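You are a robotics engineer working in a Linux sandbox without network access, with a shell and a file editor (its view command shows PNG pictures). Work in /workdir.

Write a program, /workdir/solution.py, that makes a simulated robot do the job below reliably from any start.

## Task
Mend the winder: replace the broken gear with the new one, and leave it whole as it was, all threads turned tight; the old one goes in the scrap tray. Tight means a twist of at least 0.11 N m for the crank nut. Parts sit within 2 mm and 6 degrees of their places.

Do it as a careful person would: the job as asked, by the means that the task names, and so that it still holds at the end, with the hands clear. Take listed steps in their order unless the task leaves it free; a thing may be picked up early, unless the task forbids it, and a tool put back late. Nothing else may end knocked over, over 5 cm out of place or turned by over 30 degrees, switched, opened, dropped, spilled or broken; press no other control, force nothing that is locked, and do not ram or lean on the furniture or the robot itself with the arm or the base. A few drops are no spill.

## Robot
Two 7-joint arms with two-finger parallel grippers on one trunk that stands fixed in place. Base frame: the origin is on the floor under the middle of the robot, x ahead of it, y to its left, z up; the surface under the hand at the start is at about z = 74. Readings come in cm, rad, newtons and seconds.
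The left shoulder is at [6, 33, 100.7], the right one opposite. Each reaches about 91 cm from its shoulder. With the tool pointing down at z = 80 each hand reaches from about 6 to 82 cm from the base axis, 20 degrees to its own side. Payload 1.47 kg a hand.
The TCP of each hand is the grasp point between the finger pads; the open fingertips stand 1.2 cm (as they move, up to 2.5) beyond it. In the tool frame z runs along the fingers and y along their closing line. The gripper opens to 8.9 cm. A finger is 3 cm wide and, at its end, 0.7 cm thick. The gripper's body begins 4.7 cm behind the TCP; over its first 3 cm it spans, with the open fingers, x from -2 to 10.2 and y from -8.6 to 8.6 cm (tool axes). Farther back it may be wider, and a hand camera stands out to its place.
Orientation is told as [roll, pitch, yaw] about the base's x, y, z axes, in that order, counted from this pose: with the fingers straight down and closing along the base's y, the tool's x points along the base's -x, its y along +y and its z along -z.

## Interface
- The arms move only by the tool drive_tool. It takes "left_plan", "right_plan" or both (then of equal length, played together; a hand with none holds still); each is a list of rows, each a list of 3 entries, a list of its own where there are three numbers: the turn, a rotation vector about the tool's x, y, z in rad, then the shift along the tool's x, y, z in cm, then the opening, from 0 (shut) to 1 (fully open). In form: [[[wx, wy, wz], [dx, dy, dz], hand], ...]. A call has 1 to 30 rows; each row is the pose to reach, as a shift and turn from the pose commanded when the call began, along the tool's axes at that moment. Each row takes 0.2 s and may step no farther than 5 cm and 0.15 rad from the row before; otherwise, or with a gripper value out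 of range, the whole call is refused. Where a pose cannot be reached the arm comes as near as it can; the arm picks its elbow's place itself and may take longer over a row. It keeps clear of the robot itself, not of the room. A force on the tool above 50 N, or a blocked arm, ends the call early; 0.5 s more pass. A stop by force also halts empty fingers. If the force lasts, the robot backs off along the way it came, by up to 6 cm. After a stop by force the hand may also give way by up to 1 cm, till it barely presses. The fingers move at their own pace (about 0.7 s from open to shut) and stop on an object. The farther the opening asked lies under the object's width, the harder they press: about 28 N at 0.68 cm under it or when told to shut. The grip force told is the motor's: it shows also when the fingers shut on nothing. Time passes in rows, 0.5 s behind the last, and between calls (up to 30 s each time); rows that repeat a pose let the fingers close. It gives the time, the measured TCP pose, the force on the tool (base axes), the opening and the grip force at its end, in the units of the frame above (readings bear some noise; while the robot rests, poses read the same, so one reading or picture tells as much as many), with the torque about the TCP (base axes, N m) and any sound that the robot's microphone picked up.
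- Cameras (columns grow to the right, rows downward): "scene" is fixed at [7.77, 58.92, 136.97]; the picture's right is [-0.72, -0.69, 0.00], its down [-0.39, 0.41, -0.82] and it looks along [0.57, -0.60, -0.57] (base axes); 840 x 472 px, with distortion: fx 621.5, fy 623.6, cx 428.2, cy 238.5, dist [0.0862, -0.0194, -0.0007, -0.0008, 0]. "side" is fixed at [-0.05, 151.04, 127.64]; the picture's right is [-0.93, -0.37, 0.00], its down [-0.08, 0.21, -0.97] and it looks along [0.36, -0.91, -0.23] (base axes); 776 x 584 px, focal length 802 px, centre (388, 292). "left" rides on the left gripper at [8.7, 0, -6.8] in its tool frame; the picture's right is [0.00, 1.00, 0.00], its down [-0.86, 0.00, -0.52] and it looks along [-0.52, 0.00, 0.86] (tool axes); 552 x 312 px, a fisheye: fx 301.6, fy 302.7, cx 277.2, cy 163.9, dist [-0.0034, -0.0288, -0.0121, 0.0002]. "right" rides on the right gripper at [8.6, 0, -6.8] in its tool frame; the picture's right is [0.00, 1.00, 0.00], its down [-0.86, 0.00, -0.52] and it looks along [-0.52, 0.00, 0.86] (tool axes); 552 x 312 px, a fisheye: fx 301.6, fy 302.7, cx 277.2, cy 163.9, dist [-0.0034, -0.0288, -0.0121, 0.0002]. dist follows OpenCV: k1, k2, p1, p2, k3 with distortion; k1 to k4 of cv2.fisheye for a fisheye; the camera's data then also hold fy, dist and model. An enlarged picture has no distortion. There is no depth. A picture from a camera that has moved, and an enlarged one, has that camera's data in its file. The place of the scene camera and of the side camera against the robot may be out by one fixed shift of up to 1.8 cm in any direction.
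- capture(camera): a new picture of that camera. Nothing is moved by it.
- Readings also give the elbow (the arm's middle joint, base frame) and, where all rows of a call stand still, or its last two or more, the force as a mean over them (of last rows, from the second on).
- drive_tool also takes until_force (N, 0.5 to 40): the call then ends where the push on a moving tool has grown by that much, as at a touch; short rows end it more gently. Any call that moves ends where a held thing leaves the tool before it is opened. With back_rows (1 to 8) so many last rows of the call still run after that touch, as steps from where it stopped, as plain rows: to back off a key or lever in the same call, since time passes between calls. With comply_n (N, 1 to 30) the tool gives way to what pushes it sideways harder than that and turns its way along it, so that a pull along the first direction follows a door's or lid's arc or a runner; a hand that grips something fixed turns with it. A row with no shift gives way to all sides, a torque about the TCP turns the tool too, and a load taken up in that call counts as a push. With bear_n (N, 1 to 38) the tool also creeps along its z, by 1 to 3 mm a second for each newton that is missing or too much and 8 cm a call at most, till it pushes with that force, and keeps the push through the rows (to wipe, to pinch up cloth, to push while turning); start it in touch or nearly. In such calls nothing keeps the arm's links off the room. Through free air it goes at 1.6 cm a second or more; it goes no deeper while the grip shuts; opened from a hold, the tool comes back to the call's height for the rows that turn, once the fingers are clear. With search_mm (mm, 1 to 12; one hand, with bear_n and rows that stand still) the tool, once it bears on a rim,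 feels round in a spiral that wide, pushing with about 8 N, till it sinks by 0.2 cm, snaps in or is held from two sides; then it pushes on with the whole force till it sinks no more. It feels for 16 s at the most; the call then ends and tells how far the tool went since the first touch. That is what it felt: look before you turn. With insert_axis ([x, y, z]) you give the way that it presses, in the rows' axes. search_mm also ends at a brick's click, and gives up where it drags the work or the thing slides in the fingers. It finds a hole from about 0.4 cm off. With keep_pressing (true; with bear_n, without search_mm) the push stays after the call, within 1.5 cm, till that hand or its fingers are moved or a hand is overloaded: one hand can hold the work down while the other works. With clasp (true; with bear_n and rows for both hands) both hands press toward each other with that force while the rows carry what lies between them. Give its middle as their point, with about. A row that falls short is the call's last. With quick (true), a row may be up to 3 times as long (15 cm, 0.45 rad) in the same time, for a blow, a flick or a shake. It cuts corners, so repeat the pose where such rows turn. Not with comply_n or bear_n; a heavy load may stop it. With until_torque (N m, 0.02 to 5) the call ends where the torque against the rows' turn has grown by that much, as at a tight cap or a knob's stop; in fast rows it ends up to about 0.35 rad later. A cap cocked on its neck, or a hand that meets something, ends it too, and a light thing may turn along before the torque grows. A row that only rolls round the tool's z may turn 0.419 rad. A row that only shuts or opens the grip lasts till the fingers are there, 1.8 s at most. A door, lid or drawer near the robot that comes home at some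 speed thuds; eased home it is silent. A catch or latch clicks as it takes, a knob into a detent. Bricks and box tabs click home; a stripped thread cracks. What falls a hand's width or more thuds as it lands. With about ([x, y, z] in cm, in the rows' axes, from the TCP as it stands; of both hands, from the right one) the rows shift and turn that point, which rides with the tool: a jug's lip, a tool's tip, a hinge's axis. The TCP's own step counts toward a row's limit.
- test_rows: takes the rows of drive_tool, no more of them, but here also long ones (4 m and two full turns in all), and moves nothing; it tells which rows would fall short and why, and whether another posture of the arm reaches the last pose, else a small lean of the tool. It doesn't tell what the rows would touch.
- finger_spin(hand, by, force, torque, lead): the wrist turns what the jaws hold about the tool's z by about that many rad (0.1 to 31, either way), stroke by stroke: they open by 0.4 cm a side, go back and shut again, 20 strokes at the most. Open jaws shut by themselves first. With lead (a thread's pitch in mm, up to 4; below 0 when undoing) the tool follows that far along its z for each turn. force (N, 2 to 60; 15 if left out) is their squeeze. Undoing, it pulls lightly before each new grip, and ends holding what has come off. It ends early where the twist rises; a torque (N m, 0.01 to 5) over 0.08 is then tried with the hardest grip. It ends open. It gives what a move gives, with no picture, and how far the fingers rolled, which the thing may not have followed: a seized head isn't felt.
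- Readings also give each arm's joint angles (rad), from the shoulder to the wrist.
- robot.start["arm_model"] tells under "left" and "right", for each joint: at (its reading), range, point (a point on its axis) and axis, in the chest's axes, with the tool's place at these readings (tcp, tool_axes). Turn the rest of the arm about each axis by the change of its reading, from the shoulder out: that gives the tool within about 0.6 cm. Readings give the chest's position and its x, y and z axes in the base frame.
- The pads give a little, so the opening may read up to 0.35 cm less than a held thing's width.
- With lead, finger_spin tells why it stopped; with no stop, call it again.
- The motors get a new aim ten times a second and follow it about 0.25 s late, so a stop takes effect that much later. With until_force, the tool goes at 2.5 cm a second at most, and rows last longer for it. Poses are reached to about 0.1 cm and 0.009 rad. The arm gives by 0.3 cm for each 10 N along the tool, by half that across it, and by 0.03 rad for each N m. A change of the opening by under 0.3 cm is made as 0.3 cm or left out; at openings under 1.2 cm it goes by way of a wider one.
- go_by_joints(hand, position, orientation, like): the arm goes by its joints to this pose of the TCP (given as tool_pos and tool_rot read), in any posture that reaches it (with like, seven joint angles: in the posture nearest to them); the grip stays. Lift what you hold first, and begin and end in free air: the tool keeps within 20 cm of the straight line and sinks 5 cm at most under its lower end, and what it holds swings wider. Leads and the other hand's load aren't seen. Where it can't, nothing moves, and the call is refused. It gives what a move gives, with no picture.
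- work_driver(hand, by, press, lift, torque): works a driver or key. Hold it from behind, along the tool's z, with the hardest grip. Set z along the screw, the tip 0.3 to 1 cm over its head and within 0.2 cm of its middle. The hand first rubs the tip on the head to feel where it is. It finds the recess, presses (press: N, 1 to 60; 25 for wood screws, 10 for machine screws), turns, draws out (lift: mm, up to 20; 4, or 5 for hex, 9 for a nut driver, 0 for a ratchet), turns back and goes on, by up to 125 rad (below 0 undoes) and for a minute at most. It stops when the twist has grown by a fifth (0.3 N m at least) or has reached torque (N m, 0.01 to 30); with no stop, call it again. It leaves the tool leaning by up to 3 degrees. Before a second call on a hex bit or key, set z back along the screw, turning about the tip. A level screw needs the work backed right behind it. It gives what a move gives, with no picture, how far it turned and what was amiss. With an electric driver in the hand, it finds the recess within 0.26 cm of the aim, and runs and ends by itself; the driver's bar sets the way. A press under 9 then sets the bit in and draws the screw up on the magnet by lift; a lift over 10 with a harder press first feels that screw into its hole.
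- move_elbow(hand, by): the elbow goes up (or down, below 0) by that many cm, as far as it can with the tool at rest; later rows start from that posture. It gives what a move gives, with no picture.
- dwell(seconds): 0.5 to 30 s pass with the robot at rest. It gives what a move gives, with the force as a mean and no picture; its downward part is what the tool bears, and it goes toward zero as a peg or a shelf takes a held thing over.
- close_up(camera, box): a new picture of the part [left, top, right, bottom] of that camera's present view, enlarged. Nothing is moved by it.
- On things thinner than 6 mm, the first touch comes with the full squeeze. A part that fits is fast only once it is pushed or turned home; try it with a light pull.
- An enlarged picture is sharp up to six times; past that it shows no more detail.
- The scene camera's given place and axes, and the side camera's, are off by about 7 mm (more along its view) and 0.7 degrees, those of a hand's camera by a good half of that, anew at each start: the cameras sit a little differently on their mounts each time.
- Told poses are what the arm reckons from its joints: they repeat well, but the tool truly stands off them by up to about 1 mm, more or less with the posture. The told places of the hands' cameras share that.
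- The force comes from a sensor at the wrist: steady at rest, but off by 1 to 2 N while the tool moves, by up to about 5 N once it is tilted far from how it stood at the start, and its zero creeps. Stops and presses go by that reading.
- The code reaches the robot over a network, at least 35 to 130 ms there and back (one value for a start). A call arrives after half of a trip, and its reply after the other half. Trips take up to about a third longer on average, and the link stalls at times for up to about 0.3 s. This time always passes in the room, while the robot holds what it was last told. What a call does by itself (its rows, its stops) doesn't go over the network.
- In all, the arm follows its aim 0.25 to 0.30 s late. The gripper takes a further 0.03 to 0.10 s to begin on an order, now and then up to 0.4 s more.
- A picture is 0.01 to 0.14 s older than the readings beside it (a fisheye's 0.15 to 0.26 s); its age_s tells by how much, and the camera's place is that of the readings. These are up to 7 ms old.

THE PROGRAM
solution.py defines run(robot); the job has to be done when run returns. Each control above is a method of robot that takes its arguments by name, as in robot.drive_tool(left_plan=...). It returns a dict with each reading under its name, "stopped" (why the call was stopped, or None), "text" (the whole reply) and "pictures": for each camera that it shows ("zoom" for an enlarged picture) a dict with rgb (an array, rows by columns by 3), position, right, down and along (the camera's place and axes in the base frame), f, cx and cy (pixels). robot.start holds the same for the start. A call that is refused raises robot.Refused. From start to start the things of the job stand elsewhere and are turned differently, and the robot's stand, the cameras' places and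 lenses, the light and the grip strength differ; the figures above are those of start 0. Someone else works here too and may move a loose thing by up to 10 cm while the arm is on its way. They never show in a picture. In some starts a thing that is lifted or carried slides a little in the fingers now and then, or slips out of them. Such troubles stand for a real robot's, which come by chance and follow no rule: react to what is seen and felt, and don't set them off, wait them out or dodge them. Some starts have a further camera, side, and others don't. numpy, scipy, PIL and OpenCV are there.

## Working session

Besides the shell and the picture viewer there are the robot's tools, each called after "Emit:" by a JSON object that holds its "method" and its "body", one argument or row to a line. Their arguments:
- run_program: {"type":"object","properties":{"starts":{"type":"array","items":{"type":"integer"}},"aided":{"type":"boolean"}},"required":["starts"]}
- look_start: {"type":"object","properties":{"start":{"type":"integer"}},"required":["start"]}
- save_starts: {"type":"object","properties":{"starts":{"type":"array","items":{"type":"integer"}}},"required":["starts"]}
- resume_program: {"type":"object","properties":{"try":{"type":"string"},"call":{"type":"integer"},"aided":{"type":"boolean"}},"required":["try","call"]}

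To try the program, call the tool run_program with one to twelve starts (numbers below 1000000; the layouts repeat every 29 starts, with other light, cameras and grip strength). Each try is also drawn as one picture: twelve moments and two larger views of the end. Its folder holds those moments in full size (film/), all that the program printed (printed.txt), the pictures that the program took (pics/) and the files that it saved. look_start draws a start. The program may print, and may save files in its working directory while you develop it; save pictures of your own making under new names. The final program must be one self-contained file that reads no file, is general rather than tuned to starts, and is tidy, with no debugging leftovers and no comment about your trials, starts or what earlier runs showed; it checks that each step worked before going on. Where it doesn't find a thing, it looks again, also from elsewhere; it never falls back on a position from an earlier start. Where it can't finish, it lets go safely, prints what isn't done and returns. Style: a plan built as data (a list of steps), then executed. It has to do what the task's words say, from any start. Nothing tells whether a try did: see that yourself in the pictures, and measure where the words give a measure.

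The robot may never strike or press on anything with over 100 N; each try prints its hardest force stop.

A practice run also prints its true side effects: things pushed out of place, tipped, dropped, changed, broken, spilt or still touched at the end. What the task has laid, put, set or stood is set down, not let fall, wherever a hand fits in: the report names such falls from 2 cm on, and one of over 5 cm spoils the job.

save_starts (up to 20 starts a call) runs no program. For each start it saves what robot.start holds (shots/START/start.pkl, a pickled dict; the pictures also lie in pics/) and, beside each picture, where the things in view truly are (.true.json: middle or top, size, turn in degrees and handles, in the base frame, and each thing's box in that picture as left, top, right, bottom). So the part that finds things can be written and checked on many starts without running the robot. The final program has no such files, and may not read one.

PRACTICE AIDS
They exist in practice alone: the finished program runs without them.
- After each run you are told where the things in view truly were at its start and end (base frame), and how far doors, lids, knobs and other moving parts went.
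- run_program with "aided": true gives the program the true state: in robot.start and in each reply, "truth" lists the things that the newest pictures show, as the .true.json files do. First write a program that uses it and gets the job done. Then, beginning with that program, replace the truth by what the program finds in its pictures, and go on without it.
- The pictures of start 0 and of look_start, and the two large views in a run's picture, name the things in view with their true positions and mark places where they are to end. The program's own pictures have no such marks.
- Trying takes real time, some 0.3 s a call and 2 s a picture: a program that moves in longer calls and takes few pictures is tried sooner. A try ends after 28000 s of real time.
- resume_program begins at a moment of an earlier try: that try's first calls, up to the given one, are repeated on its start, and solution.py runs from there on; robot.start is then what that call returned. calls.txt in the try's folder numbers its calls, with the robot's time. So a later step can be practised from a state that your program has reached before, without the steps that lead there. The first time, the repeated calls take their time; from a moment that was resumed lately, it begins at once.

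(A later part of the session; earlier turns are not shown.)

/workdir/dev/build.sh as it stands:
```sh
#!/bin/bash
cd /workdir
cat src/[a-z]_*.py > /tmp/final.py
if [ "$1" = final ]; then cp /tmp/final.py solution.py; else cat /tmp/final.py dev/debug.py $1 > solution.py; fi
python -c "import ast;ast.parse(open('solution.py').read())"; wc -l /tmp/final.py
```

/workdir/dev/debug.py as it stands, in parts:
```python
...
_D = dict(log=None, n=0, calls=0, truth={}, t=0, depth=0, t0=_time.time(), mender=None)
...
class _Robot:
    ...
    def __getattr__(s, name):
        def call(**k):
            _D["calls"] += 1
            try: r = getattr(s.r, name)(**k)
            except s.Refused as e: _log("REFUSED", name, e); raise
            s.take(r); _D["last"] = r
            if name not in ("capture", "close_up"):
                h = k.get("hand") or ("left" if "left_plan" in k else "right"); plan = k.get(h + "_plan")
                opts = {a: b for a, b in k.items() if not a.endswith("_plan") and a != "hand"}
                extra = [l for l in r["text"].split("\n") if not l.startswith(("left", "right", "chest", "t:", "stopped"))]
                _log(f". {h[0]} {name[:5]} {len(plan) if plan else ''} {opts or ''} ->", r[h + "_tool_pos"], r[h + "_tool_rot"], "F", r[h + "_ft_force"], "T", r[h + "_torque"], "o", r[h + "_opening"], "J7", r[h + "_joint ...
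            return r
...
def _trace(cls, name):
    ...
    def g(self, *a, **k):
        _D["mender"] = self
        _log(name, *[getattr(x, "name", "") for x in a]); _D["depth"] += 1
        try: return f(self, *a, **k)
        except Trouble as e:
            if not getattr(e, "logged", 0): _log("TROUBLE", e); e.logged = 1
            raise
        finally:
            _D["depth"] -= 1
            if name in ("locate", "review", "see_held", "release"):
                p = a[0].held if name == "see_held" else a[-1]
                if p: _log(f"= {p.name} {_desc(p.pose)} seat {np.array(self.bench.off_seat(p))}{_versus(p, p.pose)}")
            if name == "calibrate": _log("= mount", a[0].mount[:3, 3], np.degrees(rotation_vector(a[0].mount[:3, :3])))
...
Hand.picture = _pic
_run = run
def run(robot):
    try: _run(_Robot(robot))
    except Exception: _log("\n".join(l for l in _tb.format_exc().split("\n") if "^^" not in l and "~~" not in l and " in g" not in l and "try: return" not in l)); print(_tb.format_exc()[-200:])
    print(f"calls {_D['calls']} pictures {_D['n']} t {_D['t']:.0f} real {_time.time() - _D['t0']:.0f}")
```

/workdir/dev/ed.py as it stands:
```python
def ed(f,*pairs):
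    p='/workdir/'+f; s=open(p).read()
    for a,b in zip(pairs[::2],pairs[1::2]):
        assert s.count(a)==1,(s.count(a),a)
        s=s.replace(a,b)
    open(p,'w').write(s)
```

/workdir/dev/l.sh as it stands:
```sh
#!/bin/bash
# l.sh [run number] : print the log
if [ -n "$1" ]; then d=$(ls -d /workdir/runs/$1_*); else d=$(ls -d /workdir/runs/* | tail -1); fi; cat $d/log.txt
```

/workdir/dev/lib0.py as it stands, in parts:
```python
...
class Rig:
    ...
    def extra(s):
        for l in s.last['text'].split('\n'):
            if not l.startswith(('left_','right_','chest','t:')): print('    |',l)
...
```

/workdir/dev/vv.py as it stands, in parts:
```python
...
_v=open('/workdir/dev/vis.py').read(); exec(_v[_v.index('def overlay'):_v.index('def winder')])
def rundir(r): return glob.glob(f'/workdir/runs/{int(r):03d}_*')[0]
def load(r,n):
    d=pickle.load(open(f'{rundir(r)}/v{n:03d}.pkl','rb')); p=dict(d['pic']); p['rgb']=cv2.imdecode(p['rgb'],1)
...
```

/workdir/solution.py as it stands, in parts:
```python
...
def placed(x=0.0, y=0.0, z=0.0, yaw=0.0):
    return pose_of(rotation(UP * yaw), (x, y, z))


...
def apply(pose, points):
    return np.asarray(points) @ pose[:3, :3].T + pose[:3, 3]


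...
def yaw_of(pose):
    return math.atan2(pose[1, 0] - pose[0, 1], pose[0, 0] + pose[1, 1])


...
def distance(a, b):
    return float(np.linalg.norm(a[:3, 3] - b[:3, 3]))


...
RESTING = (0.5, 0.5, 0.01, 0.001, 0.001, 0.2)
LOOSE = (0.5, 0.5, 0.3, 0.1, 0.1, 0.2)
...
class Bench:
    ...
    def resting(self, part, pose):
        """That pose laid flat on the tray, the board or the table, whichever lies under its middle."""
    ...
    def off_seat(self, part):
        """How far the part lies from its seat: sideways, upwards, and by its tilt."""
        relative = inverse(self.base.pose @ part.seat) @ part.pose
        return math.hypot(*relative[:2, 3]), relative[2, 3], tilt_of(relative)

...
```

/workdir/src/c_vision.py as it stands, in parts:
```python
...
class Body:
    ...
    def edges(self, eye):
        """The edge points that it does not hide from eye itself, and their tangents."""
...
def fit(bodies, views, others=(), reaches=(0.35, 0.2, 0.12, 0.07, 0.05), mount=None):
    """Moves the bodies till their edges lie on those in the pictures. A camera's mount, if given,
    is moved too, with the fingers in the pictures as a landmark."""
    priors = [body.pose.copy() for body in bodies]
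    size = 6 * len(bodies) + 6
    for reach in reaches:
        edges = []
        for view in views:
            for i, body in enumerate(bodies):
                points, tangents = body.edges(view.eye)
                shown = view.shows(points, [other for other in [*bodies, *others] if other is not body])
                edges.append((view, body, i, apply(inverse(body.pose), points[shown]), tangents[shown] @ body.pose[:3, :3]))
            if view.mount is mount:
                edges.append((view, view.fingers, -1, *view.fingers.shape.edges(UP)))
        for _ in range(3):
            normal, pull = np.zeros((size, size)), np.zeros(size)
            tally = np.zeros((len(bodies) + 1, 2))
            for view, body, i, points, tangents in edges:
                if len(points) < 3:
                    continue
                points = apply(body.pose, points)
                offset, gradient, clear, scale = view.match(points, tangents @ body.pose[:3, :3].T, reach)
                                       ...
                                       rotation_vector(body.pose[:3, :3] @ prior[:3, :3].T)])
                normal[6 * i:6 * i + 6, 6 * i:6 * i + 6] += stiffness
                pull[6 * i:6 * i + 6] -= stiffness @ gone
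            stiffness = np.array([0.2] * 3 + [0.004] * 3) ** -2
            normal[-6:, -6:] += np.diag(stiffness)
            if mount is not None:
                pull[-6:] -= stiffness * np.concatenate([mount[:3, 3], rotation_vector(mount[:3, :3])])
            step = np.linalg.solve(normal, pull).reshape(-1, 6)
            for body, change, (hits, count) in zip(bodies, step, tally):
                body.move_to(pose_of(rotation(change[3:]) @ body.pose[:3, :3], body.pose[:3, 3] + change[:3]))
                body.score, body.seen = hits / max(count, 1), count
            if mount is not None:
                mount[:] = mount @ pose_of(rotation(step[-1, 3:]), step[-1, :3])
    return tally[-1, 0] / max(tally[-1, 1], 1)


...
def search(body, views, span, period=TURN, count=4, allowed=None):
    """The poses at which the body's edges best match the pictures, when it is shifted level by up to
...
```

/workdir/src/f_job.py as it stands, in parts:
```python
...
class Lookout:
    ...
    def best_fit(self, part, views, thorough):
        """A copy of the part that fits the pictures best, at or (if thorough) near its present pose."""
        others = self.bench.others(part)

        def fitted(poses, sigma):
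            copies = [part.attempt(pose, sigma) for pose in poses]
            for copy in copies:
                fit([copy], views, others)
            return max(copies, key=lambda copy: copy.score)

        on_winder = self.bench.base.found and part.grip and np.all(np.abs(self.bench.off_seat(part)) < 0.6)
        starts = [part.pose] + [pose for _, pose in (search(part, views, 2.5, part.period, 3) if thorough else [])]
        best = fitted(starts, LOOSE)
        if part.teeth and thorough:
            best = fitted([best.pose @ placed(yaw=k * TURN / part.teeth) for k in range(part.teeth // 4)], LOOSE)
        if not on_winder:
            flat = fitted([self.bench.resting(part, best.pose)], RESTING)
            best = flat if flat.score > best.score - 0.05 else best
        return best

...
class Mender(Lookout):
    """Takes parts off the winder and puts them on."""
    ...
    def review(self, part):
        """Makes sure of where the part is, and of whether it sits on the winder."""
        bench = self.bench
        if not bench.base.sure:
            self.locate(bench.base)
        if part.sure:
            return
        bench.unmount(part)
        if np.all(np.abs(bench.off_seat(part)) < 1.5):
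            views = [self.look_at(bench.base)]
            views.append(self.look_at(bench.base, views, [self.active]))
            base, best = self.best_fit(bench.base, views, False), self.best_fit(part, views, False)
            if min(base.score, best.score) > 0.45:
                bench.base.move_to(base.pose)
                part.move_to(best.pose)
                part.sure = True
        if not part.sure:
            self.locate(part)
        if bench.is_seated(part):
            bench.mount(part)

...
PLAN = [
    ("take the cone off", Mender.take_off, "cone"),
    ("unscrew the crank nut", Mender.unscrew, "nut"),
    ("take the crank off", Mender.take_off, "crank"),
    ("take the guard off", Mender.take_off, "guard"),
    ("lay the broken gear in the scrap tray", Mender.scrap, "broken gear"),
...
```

```bash
cd /workdir; dev/l.sh | grep -v "\. [lr] drive" | cut -c1-170 | tail -n +14 | head -130
```

```text
[ 15    30]  = winder [57.99 14.24 74.90] y-119.5 t0.2 seat [0. 0. 0.] | err [-0.01 -0.01  0.11] dyaw -0.5 tilt 0
[ 15    30]  locate scrap tray
[ 15    30]   inspect scrap tray
[ 17    37]    fit scrap tray v[8] (False,) score 0.69 n251 flat [52.18 -2.75 74.89] y-93.6 t0.1 | err [-0.03 -0.25  0.09] dyaw 0.4 tilt 0 0.1s
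[ 17    37]  = scrap tray [52.18 -2.75 74.89] y-93.6 t0.1 seat [17.96  0.04  0.  ] | err [-0.03 -0.25  0.09] dyaw 0.4 tilt 0
[ 17    37]  locate new gear
[ 20    40]   fit new gear v[9] (False,) score 0.68 n556 flat [64.20 -11.64 74.90] y-22.4 t0.0 | err [0.1  0.06 0.14] dyaw -0.4 tilt 0 0.1s
[ 20    40]   inspect new gear
[ 22    43]    fit new gear v[10] (True,) score 0.82 n550 flat [64.16 -11.66 74.89] y-22.4 t0.0 | err [0.06 0.04 0.13] dyaw -0.4 tilt 0 1.0s
[ 22    43]  = new gear [64.16 -11.66 74.89] y-22.4 t0.0 seat [26.62 -1.82  0.  ] | err [0.06 0.04 0.13] dyaw -0.4 tilt 0
[ 22    43] carry_out  
[ 22    43]  review cone
[ 22    43]  = cone [62.70 22.57 78.71] y-119.5 t0.2 seat [0. 0. 0.] | err [0.09 0.06 0.16] dyaw -0.5 tilt 0
[ 22    43]  approach left cone 
[ 25    48]   fit winder v[11] (False,) score 0.72 n1304 flat [57.96 14.26 74.89] y-119.5 t0.0 | err [-0.03  0.03  0.09] dyaw -0.5 tilt 0 0.3s
[ 27    52]  close_on left cone
[ 28    53]  lift left cone
[ 29    55]  park left
[ 29    55]   lay left 
[ 30    58]    see_held left
[ 31    58]     fit in see_held v[12] score 0.77 n248 [54.24 32.62 76.39] y-119.6 t0.3 fingers 0.00
[ 31    58]    = cone [54.24 32.62 76.39] y-119.6 t0.3 seat [13.1  -2.29  0.  ] | err [0.02 0.03 0.04] dyaw -0.6 tilt 0
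[ 34    63]    release left cone
[ 37    66]    = cone [54.33 32.66 74.90] y-119.5 t0.3 seat [13.07 -3.77  0.01] | err [0.03 0.04 0.15] dyaw 0.5 tilt 0
[ 37    66]  review cone
[ 37    66]   locate cone
[ 37    66]    inspect cone
[ 39    68]     fit cone v[13] (False,) score 0.77 n324 flat [54.35 32.63 74.90] y-119.5 t0.0 | err [0.05 0.03 0.15] dyaw 0.5 tilt 0 0.1s
[ 39    68]   = cone [54.35 32.63 74.90] y-119.5 t0.0 seat [13.04 -3.78  0.  ] | err [0.05 0.03 0.15] dyaw 0.5 tilt 0
[ 39    68]  = cone [54.35 32.63 74.90] y-119.5 t0.0 seat [13.04 -3.78  0.  ] | err [0.05 0.03 0.15] dyaw 0.5 tilt 0
[ 39    68] carry_out  
[ 39    68]  review nut
[ 39    68]  = nut [57.96 14.26 80.24] y-119.5 t0.0 seat [0. 0. 0.] | err [0.06 0.06 0.04] dyaw -0.5 tilt 0
[ 39    68]  approach left nut 
[ 42    71]   fit winder v[14] (False,) score 0.58 n1256 flat [57.97 14.22 74.90] y-119.4 t0.0 | err [-0.03 -0.02  0.1 ] dyaw -0.4 tilt 0 0.3s
[ 45   135]  . l finge  {'by': -12.566370614359172, 'force': 25, 'lead': -1.0} -> [58.0, 14.17, 83.23] [-0.005, -0.007, -1.559] F [0.1, 0.4, -0.7] T [-0.05, 0.02, 0.0] o 
[ 47   195]  . l finge  {'by': -12.566370614359172, 'force': 25, 'lead': -1.0} -> [57.99, 14.18, 83.45] [-0.009, -0.002, -1.564] F [0.1, 0.2, -0.2] T [-0.02, 0.03, 0.0] o
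[ 49   254]  . l finge  {'by': -12.566370614359172, 'force': 25, 'lead': -1.0} -> [57.97, 14.13, 83.7] [-0.007, 0.0, -1.564] F [0.3, 0.2, -0.6] T [-0.02, 0.05, -0.02] o 3
[ 51   273]  . l finge  {'by': -12.566370614359172, 'force': 25, 'lead': -1.0} -> [57.93, 14.31, 84.24] [-0.004, -0.002, -0.164] F [0.2, 0.1, -0.8] T [-0.01, 0.04, -0.02]
[ 51   273]  lift left nut
[ 52   274]  park left
[ 52   274]   lay left 
[ 54   284]    see_held left
[ 55   284]     fit in see_held v[15] score 0.88 n157 [69.04 13.58 76.23] y170.4 t0.4 fingers 0.00
[ 55   284]    = nut [69.04 13.58 76.23] y170.4 t0.4 seat [11.09 -4.02  0.01] | err [ 0.04 -0.01  0.03] dyaw -22.6 tilt 0
[ 58   289]    release left nut
[ 61   292]    = nut [69.12 13.61 74.88] y170.5 t0.3 seat [11.17 -5.37  0.01] | err [ 0.02 -0.09  0.08] dyaw -22.5 tilt 0
[ 61   292]  review nut
[ 61   292]   locate nut
[ 61   292]    inspect nut
[ 63   293]     fit nut v[16] (False,) score 0.84 n232 flat [69.12 13.65 74.90] y170.5 t0.0 | err [ 0.02 -0.05  0.1 ] dyaw -22.5 tilt 0 0.1s
[ 63   293]   = nut [69.12 13.65 74.90] y170.5 t0.0 seat [11.17 -5.35  0.  ] | err [ 0.02 -0.05  0.1 ] dyaw -22.5 tilt 0
[ 63   293]  = nut [69.12 13.65 74.90] y170.5 t0.0 seat [11.17 -5.35  0.  ] | err [ 0.02 -0.05  0.1 ] dyaw -22.5 tilt 0
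[ 63   293] carry_out  
[ 63   293]  review crank
[ 63   293]  = crank [57.97 14.21 78.68] y-119.4 t0.0 seat [0. 0. 0.] | err [0.13 0.13 0.08] dyaw -0.4 tilt 4
[ 63   293]  approach left crank 
[ 66   297]   fit winder v[17] (False,) score 0.72 n997 free [58.01 14.25 74.81] y-119.5 t0.1 | err [0.13 0.01 0.02] dyaw -0.5 tilt 0 0.3s
[ 68   301]  close_on left crank
[ 69   302]  lift left crank
[ 70   304]  park left
[ 70   304]   lay left 
[ 71   307]    see_held left
[ 72   307]     fit in see_held v[18] score 0.66 n138 [67.40 7.28 76.48] y-119.3 t3.0 fingers 0.00
[ 72   307]    = crank [67.40 7.28 76.48] y-119.3 t3.0 seat [11.7  -2.1   0.05] | err [ 0.12  0.1  -0.01] dyaw 0.7 tilt 4
[ 75   312]    release left crank
[ 78   316]    = crank [67.41 7.23 74.82] y-119.4 t0.2 seat [11.74 -3.76  0.01] | err [0.07 0.06 0.02] dyaw 0.6 tilt 0
[ 78   316]  review crank
[ 78   316]   locate crank
[ 78   316]    inspect crank
[ 80   317]     fit crank v[19] (False,) score 0.88 n329 flat [67.38 7.19 74.90] y-120.1 t0.0 | err [0.02 0.02 0.1 ] dyaw -0.1 tilt 0 0.1s
[ 80   317]   = crank [67.38 7.19 74.90] y-120.1 t0.0 seat [11.73 -3.67  0.  ] | err [0.02 0.02 0.1 ] dyaw -0.1 tilt 0
[ 80   317]  = crank [67.38 7.19 74.90] y-120.1 t0.0 seat [11.73 -3.67  0.  ] | err [0.02 0.02 0.1 ] dyaw -0.1 tilt 0
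[ 80   317] carry_out  
[ 80   317]  review guard
[ 80   317]  = guard [58.01 14.25 77.86] y-119.5 t0.1 seat [ 0. -0.  0.] | err [ 0.08  0.05 -0.03] dyaw -0.5 tilt 0
[ 80   317]  approach left guard 
[ 83   322]   fit winder v[20] (False,) score 0.74 n926 flat [57.97 14.25 74.88] y-119.6 t0.1 | err [0.09 0.01 0.08] dyaw -0.6 tilt 0 0.2s
[ 85   326]  close_on left guard
[ 86   327]  lift left guard
[ 87   329]   TROUBLE the guard slipped out of the left hand
[ 87   329]  recover
[ 89   332]  review guard
[ 89   332]   locate guard
[ 89   332]    inspect guard
[ 91   334]     fit guard v[21] (False,) score 0.68 n27 flat [57.92 14.37 74.90] y-120.3 t0.0 | err [ 0.04  0.24 -3.  ] dyaw -0.3 tilt 0 0.1s
[ 91   334]   = guard [57.92 14.37 74.90] y-120.3 t0.0 seat [ 0.13 -3.04  0.  ] | err [ 0.04  0.24 -3.  ] dyaw -0.3 tilt 0
[ 91   334]  = guard [57.92 14.37 74.90] y-120.3 t0.0 seat [ 0.13 -3.04  0.  ] | err [ 0.04  0.24 -3.  ] dyaw -0.3 tilt 0
[ 91   334]  recover
[ 92   335]  review guard
[ 92   335]   locate guard
[ 92   335]    inspect guard
[ 94   336]     fit guard v[22] (False,) score 0.75 n26 flat [57.61 14.53 74.90] y-121.5 t0.0 | err [-0.21  0.36 -3.  ] dyaw -1.5 tilt 0 0.0s
[ 94   336]   = guard [57.61 14.53 74.90] y-121.5 t0.0 seat [ 0.46 -3.04  0.  ] | err [-0.21  0.36 -3.  ] dyaw -1.5 tilt 0
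[ 94   336]  = guard [57.61 14.53 74.90] y-121.5 t0.0 seat [ 0.46 -3.04  0.  ] | err [-0.21  0.36 -3.  ] dyaw -1.5 tilt 0
[ 94   336]  recover
[ 95   337]  review guard
[ 95   337]   locate guard
[ 95   337]    inspect guard
[ 97   338]     fit guard v[23] (False,) score 0.78 n26 flat [57.68 14.45 74.90] y-120.8 t0.0 | err [-0.18  0.31 -3.  ] dyaw -0.8 tilt 0 0.1s
[ 97   338]   = guard [57.68 14.45 74.90] y-120.8 t0.0 seat [ 0.35 -3.04  0.  ] | err [-0.18  0.31 -3.  ] dyaw -0.8 tilt 0
[ 97   338]  = guard [57.68 14.45 74.90] y-120.8 t0.0 seat [ 0.35 -3.04  0.  ] | err [-0.18  0.31 -3.  ] dyaw -0.8 tilt 0
[ 97   338]  recover
[ 98   339]  review guard
[ 98   339]   locate guard
[ 98   339]    inspect guard
[100   340]     fit guard v[24] (False,) score 0.72 n25 flat [57.65 14.51 74.90] y-121.5 t0.0 | err [-0.18  0.34 -3.  ] dyaw -1.5 tilt 0 0.0s
[100   340]   = guard [57.65 14.51 74.90] y-121.5 t0.0 seat [ 0.42 -3.04  0.  ] | err [-0.18  0.34 -3.  ] dyaw -1.5 tilt 0
[100   340]  = guard [57.65 14.51 74.90] y-121.5 t0.0 seat [ 0.42 -3.04  0.  ] | err [-0.18  0.34 -3.  ] dyaw -1.5 tilt 0
[100   340]  recover
[101   342]  review guard
[101   342]   locate guard
[101   342]    inspect guard
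[103   343]     fit guard v[25] (False,) score 0.75 n26 flat [57.66 14.48 74.90] y-120.8 t0.0 | err [-0.2   0.34 -3.  ] dyaw -0.8 tilt 0 0.0s
[103   343]   = guard [57.66 14.48 74.90] y-120.8 t0.0 seat [ 0.39 -3.04  0.  ] | err [-0.2   0.34 -3.  ] dyaw -0.8 tilt 0
[103   343]  = guard [57.66 14.48 74.90] y-120.8 t0.0 seat [ 0.39 -3.04  0.  ] | err [-0.2   0.34 -3.  ] dyaw -0.8 tilt 0
[103   343]  recover
[104   344]  TROUBLE no attempt with the guard worked
[104   344] withdraw left
[105   347] withdraw right
```

```bash
cd /workdir; dev/l.sh | awk '/^\[ (2[3-9]|3[0-7]|5[0-2]|8[3-9]) /' | grep "\. [lr] " | cut -c1-260; python dev/vv.py 19 4 450 o20 21 o21 o22
```

```text
[ 23    45]   . l drive 1  -> [63.02, -10.65, 86.08] [0.044, 0.3, 2.627] F [0.3, 0.5, 0.0] T [-0.09, 0.03, -0.02] o 6.01 J7 0.649  
[ 24    48]   . l drive 13  -> [62.72, 22.5, 91.09] [0.0, 0.001, 2.623] F [0.0, 0.3, -0.2] T [-0.06, 0.0, 0.0] o 6.01 J7 0.215  
[ 26    49]   . l drive 1  -> [62.68, 22.57, 90.08] [0.0, 0.001, 2.625] F [0.4, 0.2, -0.1] T [-0.04, 0.06, 0.0] o 6.01 J7 0.22  
[ 27    52]   . l drive 11 {'until_force': 5} -> [62.7, 22.57, 86.58] [0.0, 0.001, 2.625] F [0.3, 0.5, 0.0] T [-0.08, 0.05, 0.0] o 6.01 J7 0.237  
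[ 28    53]   . l drive 1  -> [62.7, 22.56, 86.58] [0.0, 0.001, 2.625] F [0.3, 0.4, -0.1] T [-0.07, 0.02, 0.01] o 3.59 J7 0.237  
[ 29    55]   . l drive 6 {'until_force': 20} -> [62.71, 22.62, 88.76] [0.0, 0.001, 2.625] F [0.1, 0.2, -0.7] T [-0.04, 0.03, 0.0] o 3.59 J7 0.227  
[ 30    58]    . l drive 13  -> [54.27, 32.6, 84.32] [0.0, 0.001, 2.623] F [0.2, 0.2, -0.4] T [-0.03, 0.03, 0.0] o 3.59 J7 0.182  
[ 32    59]    . l drive 1  -> [54.28, 32.61, 84.33] [0.0, 0.001, 2.625] F [0.1, 0.2, -0.3] T [-0.04, 0.02, 0.0] o 3.59 J7 0.182  
[ 33    60]    . l drive 2 {'until_force': 4} -> [54.35, 32.58, 83.59] [-0.002, -0.007, 2.625] F [0.1, 0.3, -0.6] T [-0.05, 0.01, 0.0] o 3.59 J7 0.194  
[ 34    63]    . l drive 11 {'until_force': 2.5} -> [54.4, 32.58, 82.83] [-0.004, -0.007, 2.625] F [0.2, 0.4, 0.2] T [-0.05, 0.01, 0.01] o 3.59 J7 0.199 stopped in row 9 (left hand): the force on the tool changed by as much 
[ 35    64]     . l drive 1  -> [54.4, 32.58, 82.83] [-0.004, -0.007, 2.625] F [0.0, 0.2, 0.1] T [-0.03, 0.01, 0.0] o 6.05 J7 0.199  
[ 36    65]     . l drive 2  -> [54.34, 32.62, 83.77] [-0.004, -0.007, 2.625] F [0.2, 0.2, 0.0] T [-0.04, 0.03, -0.01] o 6.05 J7 0.19  
[ 37    66]     . l drive 3  -> [54.33, 32.57, 87.33] [-0.004, -0.005, 2.625] F [0.0, 0.2, 0.0] T [-0.02, 0.01, 0.0] o 6.05 J7 0.161  
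[ 50   255]  . l drive 1  -> [57.97, 14.13, 83.7] [-0.007, 0.0, -1.564] F [0.1, 0.1, -0.5] T [-0.01, 0.02, -0.01] o 3.15 J7 1.789  
[ 51   273]  . l finge  {'by': -12.566370614359172, 'force': 25, 'lead': -1.0} -> [57.93, 14.31, 84.24] [-0.004, -0.002, -0.164] F [0.2, 0.1, -0.8] T [-0.01, 0.04, -0.02] o 2.04 J7 3.065 it has come off its thread and is still held fingers rolled: -4.538 strok
[ 52   274]   . l drive 2 {'until_force': 20} -> [57.93, 14.31, 85.02] [-0.004, -0.002, -0.166] F [0.4, 0.4, -0.8] T [-0.06, 0.08, -0.01] o 2.04 J7 3.072  
[ 84   323]   . l drive 1  -> [60.33, 18.42, 84.61] [0.0, 0.002, 2.627] F [0.5, -0.1, -0.1] T [0.02, 0.07, -0.01] o 2.75 J7 -0.239  
[ 85   326]   . l drive 11 {'until_force': 5} -> [60.3, 18.44, 81.03] [0.0, 0.002, 2.627] F [0.3, 0.0, -0.2] T [0.01, 0.06, -0.01] o 2.75 J7 -0.236  
[ 86   327]   . l drive 1  -> [60.31, 18.46, 81.06] [-0.002, 0.002, 2.627] F [-0.1, 0.8, 0.1] T [0.0, 0.03, 0.01] o 1.01 J7 -0.234  
[ 87   329]   . l drive 11 {'until_force': 20} -> [60.35, 18.44, 84.7] [0.0, 0.002, 2.627] F [0.2, 0.0, -0.5] T [0.0, 0.03, -0.02] o 0.0 J7 -0.239 stopped in row 10 (left hand): the held thing left the tool; the comma 
[ 88   331]   . l drive 1  -> [60.35, 18.44, 84.7] [0.0, 0.002, 2.627] F [0.4, 0.1, -0.6] T [0.0, 0.05, -0.01] o 3.19 J7 -0.239  
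[ 89   332]   . l drive 3  -> [60.31, 18.47, 86.71] [0.0, 0.002, 2.627] F [0.2, 0.0, -0.8] T [0.0, 0.06, -0.01] o 3.19 J7 -0.239  
```

View /tmp/a.png

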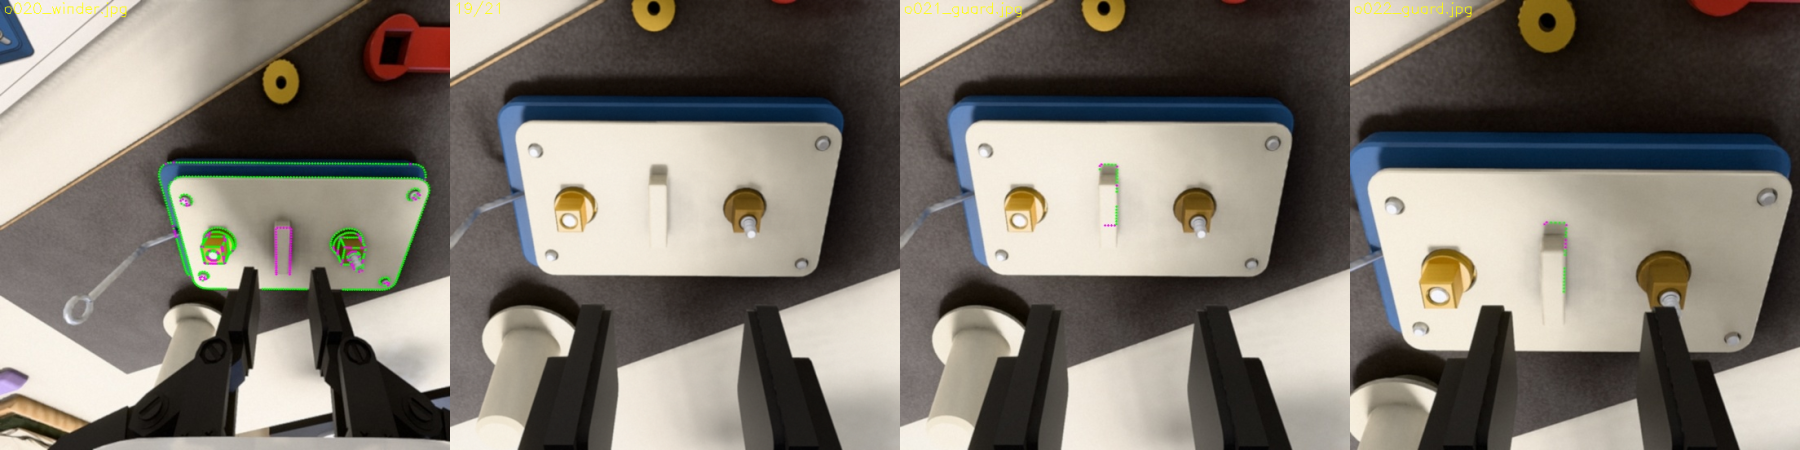

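```bash
cd /workdir; python - <<'E'
exec(open('/workdir/dev/ed.py').read())
ed('src/c_vision.py','''                edges.append((view, body, i, apply(inverse(body.pose), points[shown]), tangents[shown] @ body.pose[:3, :3]))
''','''                edges.append((view, body, i, apply(inverse(body.pose), points[shown]), tangents[shown] @ body.pose[:3, :3]))
                totals[i] += len(points)
''','''        edges = []
''','''        edges, totals = [], np.zeros(len(bodies))
''','''            for body, change, (hits, count) in zip(bodies, step, tally):''','''            for body, change, (hits, count), total in zip(bodies, step, tally, totals):''',
'''body.score, body.seen = hits / max(count, 1), count''','''body.score, body.seen = hits / max(count, 0.4 * total, 1), count''')
ed('src/f_job.py','''        on_winder = self.bench.base.found and part.grip and np.all(np.abs(self.bench.off_seat(part)) < 0.6)
        starts = [part.pose] + [pose for _, pose in (search(part, views, 2.5, part.period, 3) if thorough else [])]
        best = fitted(starts, LOOSE)
''','''        starts = [part.pose] + [pose for _, pose in (search(part, views, 2.5, part.period, 3) if thorough else [])]
        if part.grip and self.bench.off_seat(part)[0] < 2:
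            seat = self.bench.base.pose @ part.seat
            starts.append(seat @ placed(yaw=yaw_of(inverse(seat) @ part.pose)))
        best = fitted(starts, LOOSE)
''','''        if not on_winder:
            flat = fitted([self.bench.resting(part, best.pose)], RESTING)
''','''        rest = self.bench.resting(part, best.pose)
        if distance(rest, best.pose) < 1.2:
            flat = fitted([rest], RESTING)
''','''        if np.all(np.abs(bench.off_seat(part)) < 1.5):''','''        if part.grip and bench.off_seat(part)[0] < 2:''')
ed('dev/debug.py','''        _D["mender"] = self
''','''        _D["mender"] = self
        if name == "carry_out":
            _pickle.dump(dict(step=[i for i, s in enumerate(PLAN) if s[1] is a[0] and s[2] == a[1]][0], board=self.bench.board.pose.tolist(),
                parts={n: (q.pose.tolist(), q.found, q.sure, q in self.bench.base.riders) for n, q in self.bench.parts.items()},
                hands=[(h.aim.tolist(), h.width, h.mount.tolist(), h in self.calibrated, h is self.active) for h in self.hands]), open(f"state_{_D['calls']}.pkl", "wb"))
''','''_run = run
def run(robot):
    try: _run(_Robot(robot))''','''_run = run
_STATE = None
def _resumed(robot):
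    now = robot.start; st = _STATE["start"]; robot.start = st
    for p in st["pictures"].values(): p["rgb"] = np.zeros((312, 552, 3), np.uint8)
    init = Mender.__init__
    def new_init(self, r):
        init(self, r); b = self.bench; b.board.pose = np.array(_STATE["board"]); b.base.riders = []
        for n, (pose, found, sure, on) in _STATE["parts"].items():
            q = b.parts[n]; q.pose, q.found, q.sure = np.array(pose), found, sure
            if on: b.base.riders.append(q)
        for h, (aim, width, mount, cal, act) in zip(self.hands, _STATE["hands"]):
            h.aim, h.width, h.mount[:] = np.array(aim), width, np.array(mount)
            if "left_tool_pos" in now: h.readings = now
            else: h.readings = robot.dwell(seconds=0.5)
            if cal: self.calibrated.append(h)
            if act: self.active = h
    Mender.__init__ = new_init; Mender.survey = lambda self: None
    _D["calls"] = _STATE["call"]; _D["n"] = 100
    _STATE["plan"] = list(PLAN); co = Mender.carry_out
    def skip(self, action, name):
        i = [i for i, s in enumerate(PLAN) if s[1] is action and s[2] == name][0]
        if _STATE["step"] <= i <= _STATE["last"]: co(self, action, name)
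    Mender.carry_out = skip
    robot.dwell = robot.r.dwell
def run(robot):
    try:
        robot = _Robot(robot)
        if _STATE: _resumed(robot)
        _run(robot)''','''k.get("hand") or ("left" if "left_plan" in k else "right")''','''k.get("hand") or ("right" if "right_plan" in k else "left")''')
E
cat > dev/resume.py <<'E'
# resume.py RUN CALL [LAST_STEP] [extra.py] : build solution.py to go on from that saved state
import sys,pickle,glob,os,numpy as np
d=glob.glob(f'/workdir/runs/{int(sys.argv[1]):03d}_*')[0]; n=int(d.split('start')[-1].split('_')[0])
st=pickle.load(open(f'{d}/state_{sys.argv[2]}.pkl','rb')); s=pickle.load(open(f'/workdir/shots/{n}/start.pkl','rb'))
def plain(x):
    if isinstance(x,dict): return {k:plain(v) for k,v in x.items() if k not in('rgb','text','truth','scene','side')}
    if isinstance(x,(list,tuple,np.ndarray)): return [plain(v) for v in x]
    return x.item() if isinstance(x,np.generic) else x
st=plain(st); st.update(start=plain(s),call=int(sys.argv[2]),last=int(sys.argv[3]) if len(sys.argv)>3 else 99)
open('/tmp/state.py','w').write(f'_STATE = {st!r}\n'+(open(sys.argv[4]).read() if len(sys.argv)>4 else ''))
os.system('/workdir/dev/build.sh /tmp/state.py')
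E
dev/build.sh; head -5 runs/019_start0/calls.txt; tail -3 runs/019_start0/calls.txt
```

```text
1431 /tmp/final.py
1 8.6 s drive_tool
2 11.0 s drive_tool
3 11.0 s close_up
4 13.1 s drive_tool
5 13.1 s close_up
103 342.8 s close_up
104 343.7 s drive_tool
105 346.7 s drive_tool
```

Emit:
{"method": "run_program", "body": {
  "starts": [1,2,3],
  "aided": true
}}

```text
start 1: the program ran to its end; ended at 37 s after 17 calls; force stops 0; side effects: none; picture: runs/020_start1/film.png
truly, at the start (base frame, cm): winder base middle [63.8, 19.9, 80.1], turned -93.0 degrees; new gear middle [71.1, -14.5, 76.4], turned 44.0 degrees; gear guard middle [63.7, 18.8, 78.8], turned -93.0 degrees; winder crank middle [63.4, 13.2, 80.7], turned -93.0 degrees; winding cone middle [64.0, 24.6, 83.3], turned -93.0 degrees; crank nut middle [63.5, 15.0, 80.9], turned -93.0 degrees; broken gear middle [63.5, 15.0, 78.3], turned -93.0 degrees; scrap tray top [52.7, -1.8, 75.2], turned 9.0 degrees; scrap tray middle [52.7, -1.8, 75.8], turned -81.0 degrees; winder parts board middle [59.4, 18.7, 74.4], turned -90.0 degrees
truly, at the end (base frame, cm): winder base middle [63.8, 19.9, 80.1], turned -93.0 degrees; new gear middle [71.1, -14.5, 76.4], turned 44.0 degrees; gear guard middle [63.7, 18.8, 78.8], turned -93.0 degrees; winder crank middle [63.4, 13.2, 80.7], turned -93.0 degrees; winding cone middle [64.0, 24.6, 83.3], turned -93.0 degrees; crank nut middle [63.5, 15.0, 80.9], turned -93.0 degrees; broken gear middle [63.5, 15.0, 78.3], turned -93.0 degrees; scrap tray top [52.7, -1.8, 75.2], turned 9.0 degrees; winder parts board middle [59.4, 18.7, 74.4], turned -90.0 degrees
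Stopped: the left arm did not get there: out of reach. Not done: take the cone off, unscrew the crank nut, take the crank off, take the guard off, lay the broken gear in the scrap tray, see how the small wheels stand, put the new gear on, put the guard on, put the crank on, screw the crank nut tight, put the cone on.
calls 17 pictures 7 t 37 real 43

start 2: the program ran to its end; ended at 665 s after 284 calls; force stops 0; side effects: none; picture: runs/020_start2/film.png
truly, at the start (base frame, cm): winder base middle [55.1, 20.1, 80.1], turned -91.0 degrees; new gear middle [69.5, -6.9, 76.4], turned 95.0 degrees; gear guard middle [55.1, 19.0, 78.8], turned -91.0 degrees; winder crank middle [55.0, 13.4, 80.7], turned -91.0 degrees; winding cone middle [55.2, 24.8, 83.3], turned -91.0 degrees; crank nut middle [55.0, 15.2, 80.9], turned -91.0 degrees; broken gear middle [55.0, 15.2, 78.3], turned -91.0 degrees; scrap tray top [56.0, 0.2, 75.2], turned 71.0 degrees; scrap tray middle [56.0, 0.2, 75.8], turned -19.0 degrees; winder parts board middle [58.3, 11.6, 74.4], turned -89.0 degrees; lavender soap middle [57.0, 65.0, 75.0], turned -95.0 degrees; cedar ring middle [58.0, 73.0, 74.8], turned 90.0 degrees
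truly, at the end (base frame, cm): winder base middle [55.1, 20.1, 80.1], turned -91.0 degrees; new gear middle [69.5, -6.9, 76.4], turned 95.0 degrees; idler gear middle [55.1, 21.2, 77.2], turned -91.0 degrees; spindle pinion middle [55.1, 24.8, 78.3], turned -91.0 degrees; gear guard middle [38.3, 19.4, 74.9], turned -91.0 degrees; winder crank middle [66.3, 11.9, 76.9], turned -91.0 degrees; winding cone middle [59.9, 35.9, 79.5], turned -90.0 degrees; crank nut middle [66.2, 19.8, 75.5], turned -85.0 degrees; broken gear middle [54.9, 9.7, 79.2], turned -89.0 degrees; scrap tray top [56.0, 0.2, 75.2], turned 71.0 degrees; lavender soap middle [57.0, 65.0, 75.0], turned -95.0 degrees; winder parts board middle [58.3, 11.6, 74.4], turned -89.0 degrees
the broken gear slipped out of the left hand; looking again
the broken gear is nowhere to be seen; looking again
the broken gear is nowhere to be seen; looking again
the broken gear is nowhere to be seen; looking again
the broken gear is nowhere to be seen; looking again
the broken gear is nowhere to be seen; looking again
Stopped: no attempt with the broken gear worked. Not done: lay the broken gear in the scrap tray, see how the small wheels stand, put the new gear on, put the guard on, put the crank on, screw the crank nut tight, put the cone on.
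calls 284 pictures 109 t 665 real 840

start 3: the program ran to its end; ended at 172 s after 69 calls; force stops 0; side effects: none; picture: runs/020_start3/film.png
truly, at the start (base frame, cm): winder base middle [58.0, 12.2, 80.1], turned -68.0 degrees; new gear middle [63.3, -22.7, 76.4], turned -25.0 degrees; gear guard middle [58.5, 11.1, 78.8], turned -68.0 degrees; winder crank middle [60.6, 5.9, 80.7], turned -68.0 degrees; winding cone middle [56.3, 16.5, 83.3], turned -68.0 degrees; crank nut middle [59.9, 7.6, 80.9], turned -68.0 degrees; broken gear middle [59.9, 7.6, 78.3], turned -68.0 degrees; scrap tray top [51.2, -14.0, 75.2], turned -4.0 degrees; scrap tray middle [51.2, -14.0, 75.8], turned -94.0 degrees; winder parts board middle [58.1, 6.7, 74.4], turned -94.0 degrees
truly, at the end (base frame, cm): winder base middle [58.0, 12.2, 80.1], turned -68.0 degrees; new gear middle [63.3, -22.7, 76.4], turned -25.0 degrees; gear guard middle [58.5, 11.1, 78.8], turned -68.0 degrees; winder crank middle [60.6, 5.9, 80.7], turned -68.0 degrees; winding cone middle [56.3, 16.5, 83.3], turned -68.0 degrees; crank nut middle [59.9, 7.6, 80.9], turned -68.0 degrees; broken gear middle [59.9, 7.6, 78.3], turned -68.0 degrees; scrap tray top [51.2, -14.0, 75.2], turned -4.0 degrees; scrap tray middle [51.2, -14.0, 75.8], turned -94.0 degrees; lavender soap middle [57.0, 60.0, 75.0], turned -95.0 degrees; folded jumper middle [40.4, 75.5, 78.3], turned -89.0 degrees; cedar ring middle [58.0, 68.0, 74.8], turned 90.0 degrees
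Stopped: the winder is nowhere to be seen. Not done: take the cone off, unscrew the crank nut, take the crank off, take the guard off, lay the broken gear in the scrap tray, see how the small wheels stand, put the new gear on, put the guard on, put the crank on, screw the crank nut tight, put the cone on.
calls 69 pictures 32 t 172 real 212
```

```bash
cd /workdir; cat > dev/l.sh <<'E'
#!/bin/bash
# l.sh RUN START : print the log
cat $(ls -d /workdir/runs/$(printf %03d $1)_start$2 /workdir/runs/$(printf %03d $1)_start$2_* 2>/dev/null| head -1)/log.txt
E
python - <<'E'
exec(open('/workdir/dev/ed.py').read())
ed('dev/vv.py',"def rundir(r): return glob.glob(f'/workdir/runs/{int(r):03d}_*')[0]","def rundir(r):\n    a=str(r).split('.'); return glob.glob(f'/workdir/runs/{int(a[0]):03d}_'+(f'start{a[1]}' if len(a)>1 else '*'))[0]")
ed('dev/resume.py',"d=glob.glob(f'/workdir/runs/{int(sys.argv[1]):03d}_*')[0];","a=sys.argv[1].split('.'); d=glob.glob(f'/workdir/runs/{int(a[0]):03d}_start{a[1]}')[0];")
E
dev/l.sh 20 1 | cut -c1-200 | tail -22; dev/l.sh 20 3 | grep -v "\. [lr] drive" | cut -c1-160 | head -24; dev/l.sh 20 2 | grep -B22 -A6 -m1 "TROUBLE" | cut -c1-220
```

```text
[  4    13]     . l drive 1  -> [59.62, 18.43, 94.97] [0.0, -0.002, 0.262] F [0.0, -0.1, 0.0] T [0.0, -0.01, 0.0] o 4.99 J7 -2.278  
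[  5    14]     . l drive 3  -> [60.02, 18.25, 94.99] [0.0, -0.002, 0.262] F [0.2, -0.1, -0.1] T [0.0, 0.03, 0.01] o 4.99 J7 -2.272  
[  7    17]     . l drive 13  -> [63.45, 15.45, 94.99] [0.0, 0.002, 1.567] F [-0.1, 0.0, -0.1] T [0.0, -0.02, 0.0] o 4.99 J7 -1.004  
[  9    21]     . l drive 13  -> [66.94, 18.13, 94.97] [0.003, 0.001, 2.876] F [0.1, 0.0, 0.1] T [0.0, 0.02, 0.01] o 4.99 J7 0.237  
[ 11    21]     fit winder v[2] (True,) score 0.65 n1203 flat [63.23 14.48 74.80] y-93.6 t0.0 | err [-0.26 -0.54  0.  ] dyaw -0.6 tilt 0 2.5s
[ 11    21]     fit in calibrate v[2, 3, 4, 5] score 0.67 n4968 [63.47 14.91 75.03] y-93.5 t0.1 fingers 0.75
[ 11    21]    = mount [0.39 0.42 0.02] [ 0.03 -0.    0.  ]
[ 11    21]  = winder [63.47 14.91 75.03] y-93.5 t0.1 seat [0. 0. 0.] | err [-0.04 -0.11  0.25] dyaw -0.5 tilt 0
[ 11    21]  locate scrap tray
[ 11    21]   inspect scrap tray
[ 12    27]    . l drive 10  -> [53.83, -3.1, 86.97] [0.0, -0.002, 2.878] F [-0.1, 0.1, 0.0] T [-0.01, -0.02, 0.0] o 4.99 J7 0.824  
[ 13    27]    fit scrap tray v[6] (False,) score 0.30 n250 flat [52.16 -2.16 75.03] y-81.7 t0.0 | err [-0.54 -0.36  0.23] dyaw -0.7 tilt 0 0.1s
[ 14    30]    . l drive 13  -> [52.95, -0.63, 86.99] [0.004, 0.002, -2.094] F [0.1, -0.2, 0.0] T [0.03, 0.0, 0.0] o 4.99 J7 2.098  
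[ 15    30]    fit scrap tray v[6, 7] (True,) score 0.67 n515 free [52.71 -1.88 75.04] y-81.1 t1.1 | err [ 0.01 -0.1   0.24] dyaw -0.1 tilt 0 0.4s
[ 15    30]  = scrap tray [52.71 -1.88 75.04] y-81.1 t1.1 seat [19.94  0.05  0.02] | err [ 0.01 -0.1   0.24] dyaw -0.1 tilt 0
[ 15    30]  locate new gear
[ 16    33]   . l drive 9  -> [67.78, -4.35, 92.87] [0.253, -0.026, -2.101] F [-0.1, -0.1, -0.2] T [0.0, -0.03, 0.02] o 4.99 J7 2.051  
[ 16    33]   TROUBLE the left arm did not get there: out of reach
[ 16    33]  = new gear [71.53 -14.18 75.03] y-90.6 t0.0 seat [30.19 -1.79  0.  ] | err [0.43 0.32 0.27] dyaw -44.6 tilt 10
[ 16    33] withdraw left
[ 17    37]  . l drive 17  -> [37.91, 37.92, 100.73] [0.004, 0.004, -2.093] F [0.1, 0.0, -0.2] T [0.02, 0.01, 0.0] o 4.99 J7 1.915  
[ 17    37] withdraw right
[  0     0] survey
[  0     0]  fit in survey v[0, 0] score 0.48 n431 [58.76 6.97 73.99] y-94.4 t0.0 fingers 0.00
[  0     0]  locate winder
[  0     0]   inspect winder
[  0     0]    withdraw right
[  3    11]    fit winder v[1] (False,) score 0.48 n1271 flat [60.13 8.37 74.78] y-68.5 t0.0 | err [ 0.34  0.72 -0.02] dyaw -0.5 tilt 0 0.3s
[  3    11]    calibrate left winder
[ 11    20]     fit winder v[2] (True,) score 0.68 n1231 free [60.27 8.43 74.44] y-67.8 t0.2 | err [ 0.43  0.77 -0.36] dyaw 0.2 tilt 0 2.5s
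[ 11    20]     fit in calibrate v[2, 3, 4, 5] score 0.26 n5067 [60.47 8.23 73.80] y-67.7 t0.2 fingers 0.32
[ 11    20]    = mount [0. 0. 0.] [0. 0. 0.]
[ 14    26]   fit winder v[6] (False,) score 0.62 n1208 free [59.15 6.94 74.45] y-67.9 t0.1 | err [-0.69 -0.73 -0.33] dyaw 0.1 tilt 0 0.3s
[ 14    26]   inspect winder
[ 16    31]    fit winder v[7] (True,) score 0.34 n1325 free [59.83 7.13 74.62] y-63.8 t0.4 | err [-0.34 -0.64 -0.22] dyaw 4.2 tilt 0 2.4s
[ 16    31]   fit winder v[6] (False,) score 0.23 n1189 flat [60.19 6.76 74.79] y-61.5 t0.0 | err [-0.15 -1.13 -0.01] dyaw 6.5 tilt 0 0.2s
[ 16    31]   fit winder v[6] (False,) score 0.33 n1206 flat [59.42 6.87 74.79] y-77.0 t0.0 | err [ 0.32 -0.55 -0.01] dyaw -9.0 tilt 0 0.3s
[ 18    38]   fit winder v[8] (False,) score 0.68 n1130 free [60.53 6.75 74.44] y-67.7 t0.1 | err [ 0.68 -0.92 -0.35] dyaw 0.3 tilt 0 0.3s
[ 18    38]   inspect winder
[ 20    42]    fit winder v[9] (True,) score 0.69 n1345 free [60.51 6.80 74.42] y-67.6 t0.2 | err [ 0.63 -0.89 -0.37] dyaw 0.4 tilt 0 2.9s
[ 20    42]    calibrate left winder
[ 28    54]     fit winder v[10] (True,) score 0.68 n1322 free [60.51 6.76 74.43] y-67.6 t0.2 | err [ 0.62 -0.93 -0.37] dyaw 0.4 tilt 0 2.9s
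[ 28    54]     fit in calibrate v[10, 11, 12, 13] score 0.30 n5341 [60.13 6.84 74.09] y-67.8 t0.4 fingers 0.31
[ 28    54]    = mount [0. 0. 0.] [0. 0. 0.]
[ 28    54]   fit winder v[8] (False,) score 0.13 n1227 flat [58.60 15.32 74.79] y108.4 t0.0 | err [ 2.15 -1.53 -0.01] dyaw 176.4 tilt 0 0.3s
[ 28    54]   fit winder v[8] (False,) score 0.31 n1212 free [61.01 7.20 74.89] y-77.6 t2.3 | err [ 1.76 -0.31  0.13] dyaw -9.6 tilt 0 0.3s
[101   336]  review guard
[101   336]   locate guard
[101   336]    inspect guard
[102   338]     . l drive 5  -> [41.53, 19.37, 87.53] [-0.005, 0.002, 3.117] F [-1.2, 0.7, -0.9] T [-0.09, -0.18, 0.0] o 2.81 J7 0.316  
[103   338]     fit guard v[26] (False,) score 0.66 n415 flat [38.40 15.59 74.15] y-91.4 t0.0 | err [ 0.19 -0.02  0.14] dyaw -0.4 tilt 0 0.1s
[103   338]   = guard [38.40 15.59 74.15] y-91.4 t0.0 seat [16.65 -3.82  0.  ] | err [ 0.19 -0.02  0.14] dyaw -0.4 tilt 0
[103   338]  = guard [38.40 15.59 74.15] y-91.4 t0.0 seat [16.65 -3.82  0.  ] | err [ 0.19 -0.02  0.14] dyaw -0.4 tilt 0
[103   338] carry_out  
[103   338]  review broken gear
[103   338]  = broken gear [55.05 15.08 76.77] y-91.1 t0.1 seat [ 0. -0.  0.] | err [ 0.04 -0.12  0.11] dyaw -0.1 tilt 0
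[103   338]  approach left broken gear 
[104   339]   . l drive 1  -> [41.51, 19.37, 87.52] [-0.005, 0.002, 3.117] F [-1.2, 0.5, -0.9] T [-0.08, -0.18, 0.0] o 3.2 J7 0.316  
[105   341]   . l drive 7  -> [55.06, 15.1, 85.95] [0.003, 0.002, 3.126] F [-0.3, 0.5, -0.3] T [-0.07, -0.05, -0.01] o 3.2 J7 0.38  
[106   341]   fit winder v[27] (False,) score 0.54 n1437 flat [55.02 15.03 74.94] y-91.1 t0.0 | err [ 0.02 -0.17  0.14] dyaw -0.1 tilt 0 0.2s
[107   342]   . l drive 1  -> [55.0, 15.02, 84.87] [0.003, 0.0, 3.126] F [-0.6, 0.0, -0.4] T [0.0, -0.1, 0.01] o 3.2 J7 0.386  
[108   345]   . l drive 10 {'until_force': 5} -> [55.01, 15.05, 81.44] [0.003, 0.002, 3.126] F [-0.5, 0.4, -0.6] T [-0.05, -0.08, 0.0] o 3.2 J7 0.394  
[108   345]  close_on left broken gear
[109   346]   . l drive 1  -> [55.01, 15.05, 81.46] [0.003, 0.002, 3.126] F [-1.0, 0.3, -0.4] T [-0.04, -0.15, -0.01] o 1.4 J7 0.394  
[109   346]  lift left broken gear
[110   349]   . l drive 14 {'until_force': 20} -> [55.02, 15.07, 86.86] [0.003, 0.002, 3.126] F [-0.7, 0.1, -0.7] T [-0.01, -0.11, -0.01] o 1.4 J7 0.377  
[110   349]  lay left  scrap tray
[111   351]   . l drive 11  -> [55.44, 7.51, 84.79] [0.003, 0.0, 3.126] F [-0.8, -0.1, -0.3] T [0.01, -0.11, 0.0] o 0.65 J7 0.529 stopped in row 6 (left hand): the held thing left the tool; the comman 
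[111   351]   TROUBLE the broken gear slipped out of the left hand
[111   351]  recover
[112   352]   . l drive 1  -> [55.45, 7.51, 84.83] [0.003, 0.002, 3.126] F [-0.7, 0.1, -0.3] T [-0.02, -0.1, 0.0] o 3.25 J7 0.529  
[113   354]   . l drive 2  -> [55.43, 7.51, 86.75] [0.003, 0.002, 3.126] F [-0.8, 0.5, -0.6] T [-0.08, -0.11, 0.0] o 3.25 J7 0.524  
[113   354]  review broken gear
[113   354]   locate broken gear
[113   354]    inspect broken gear
```

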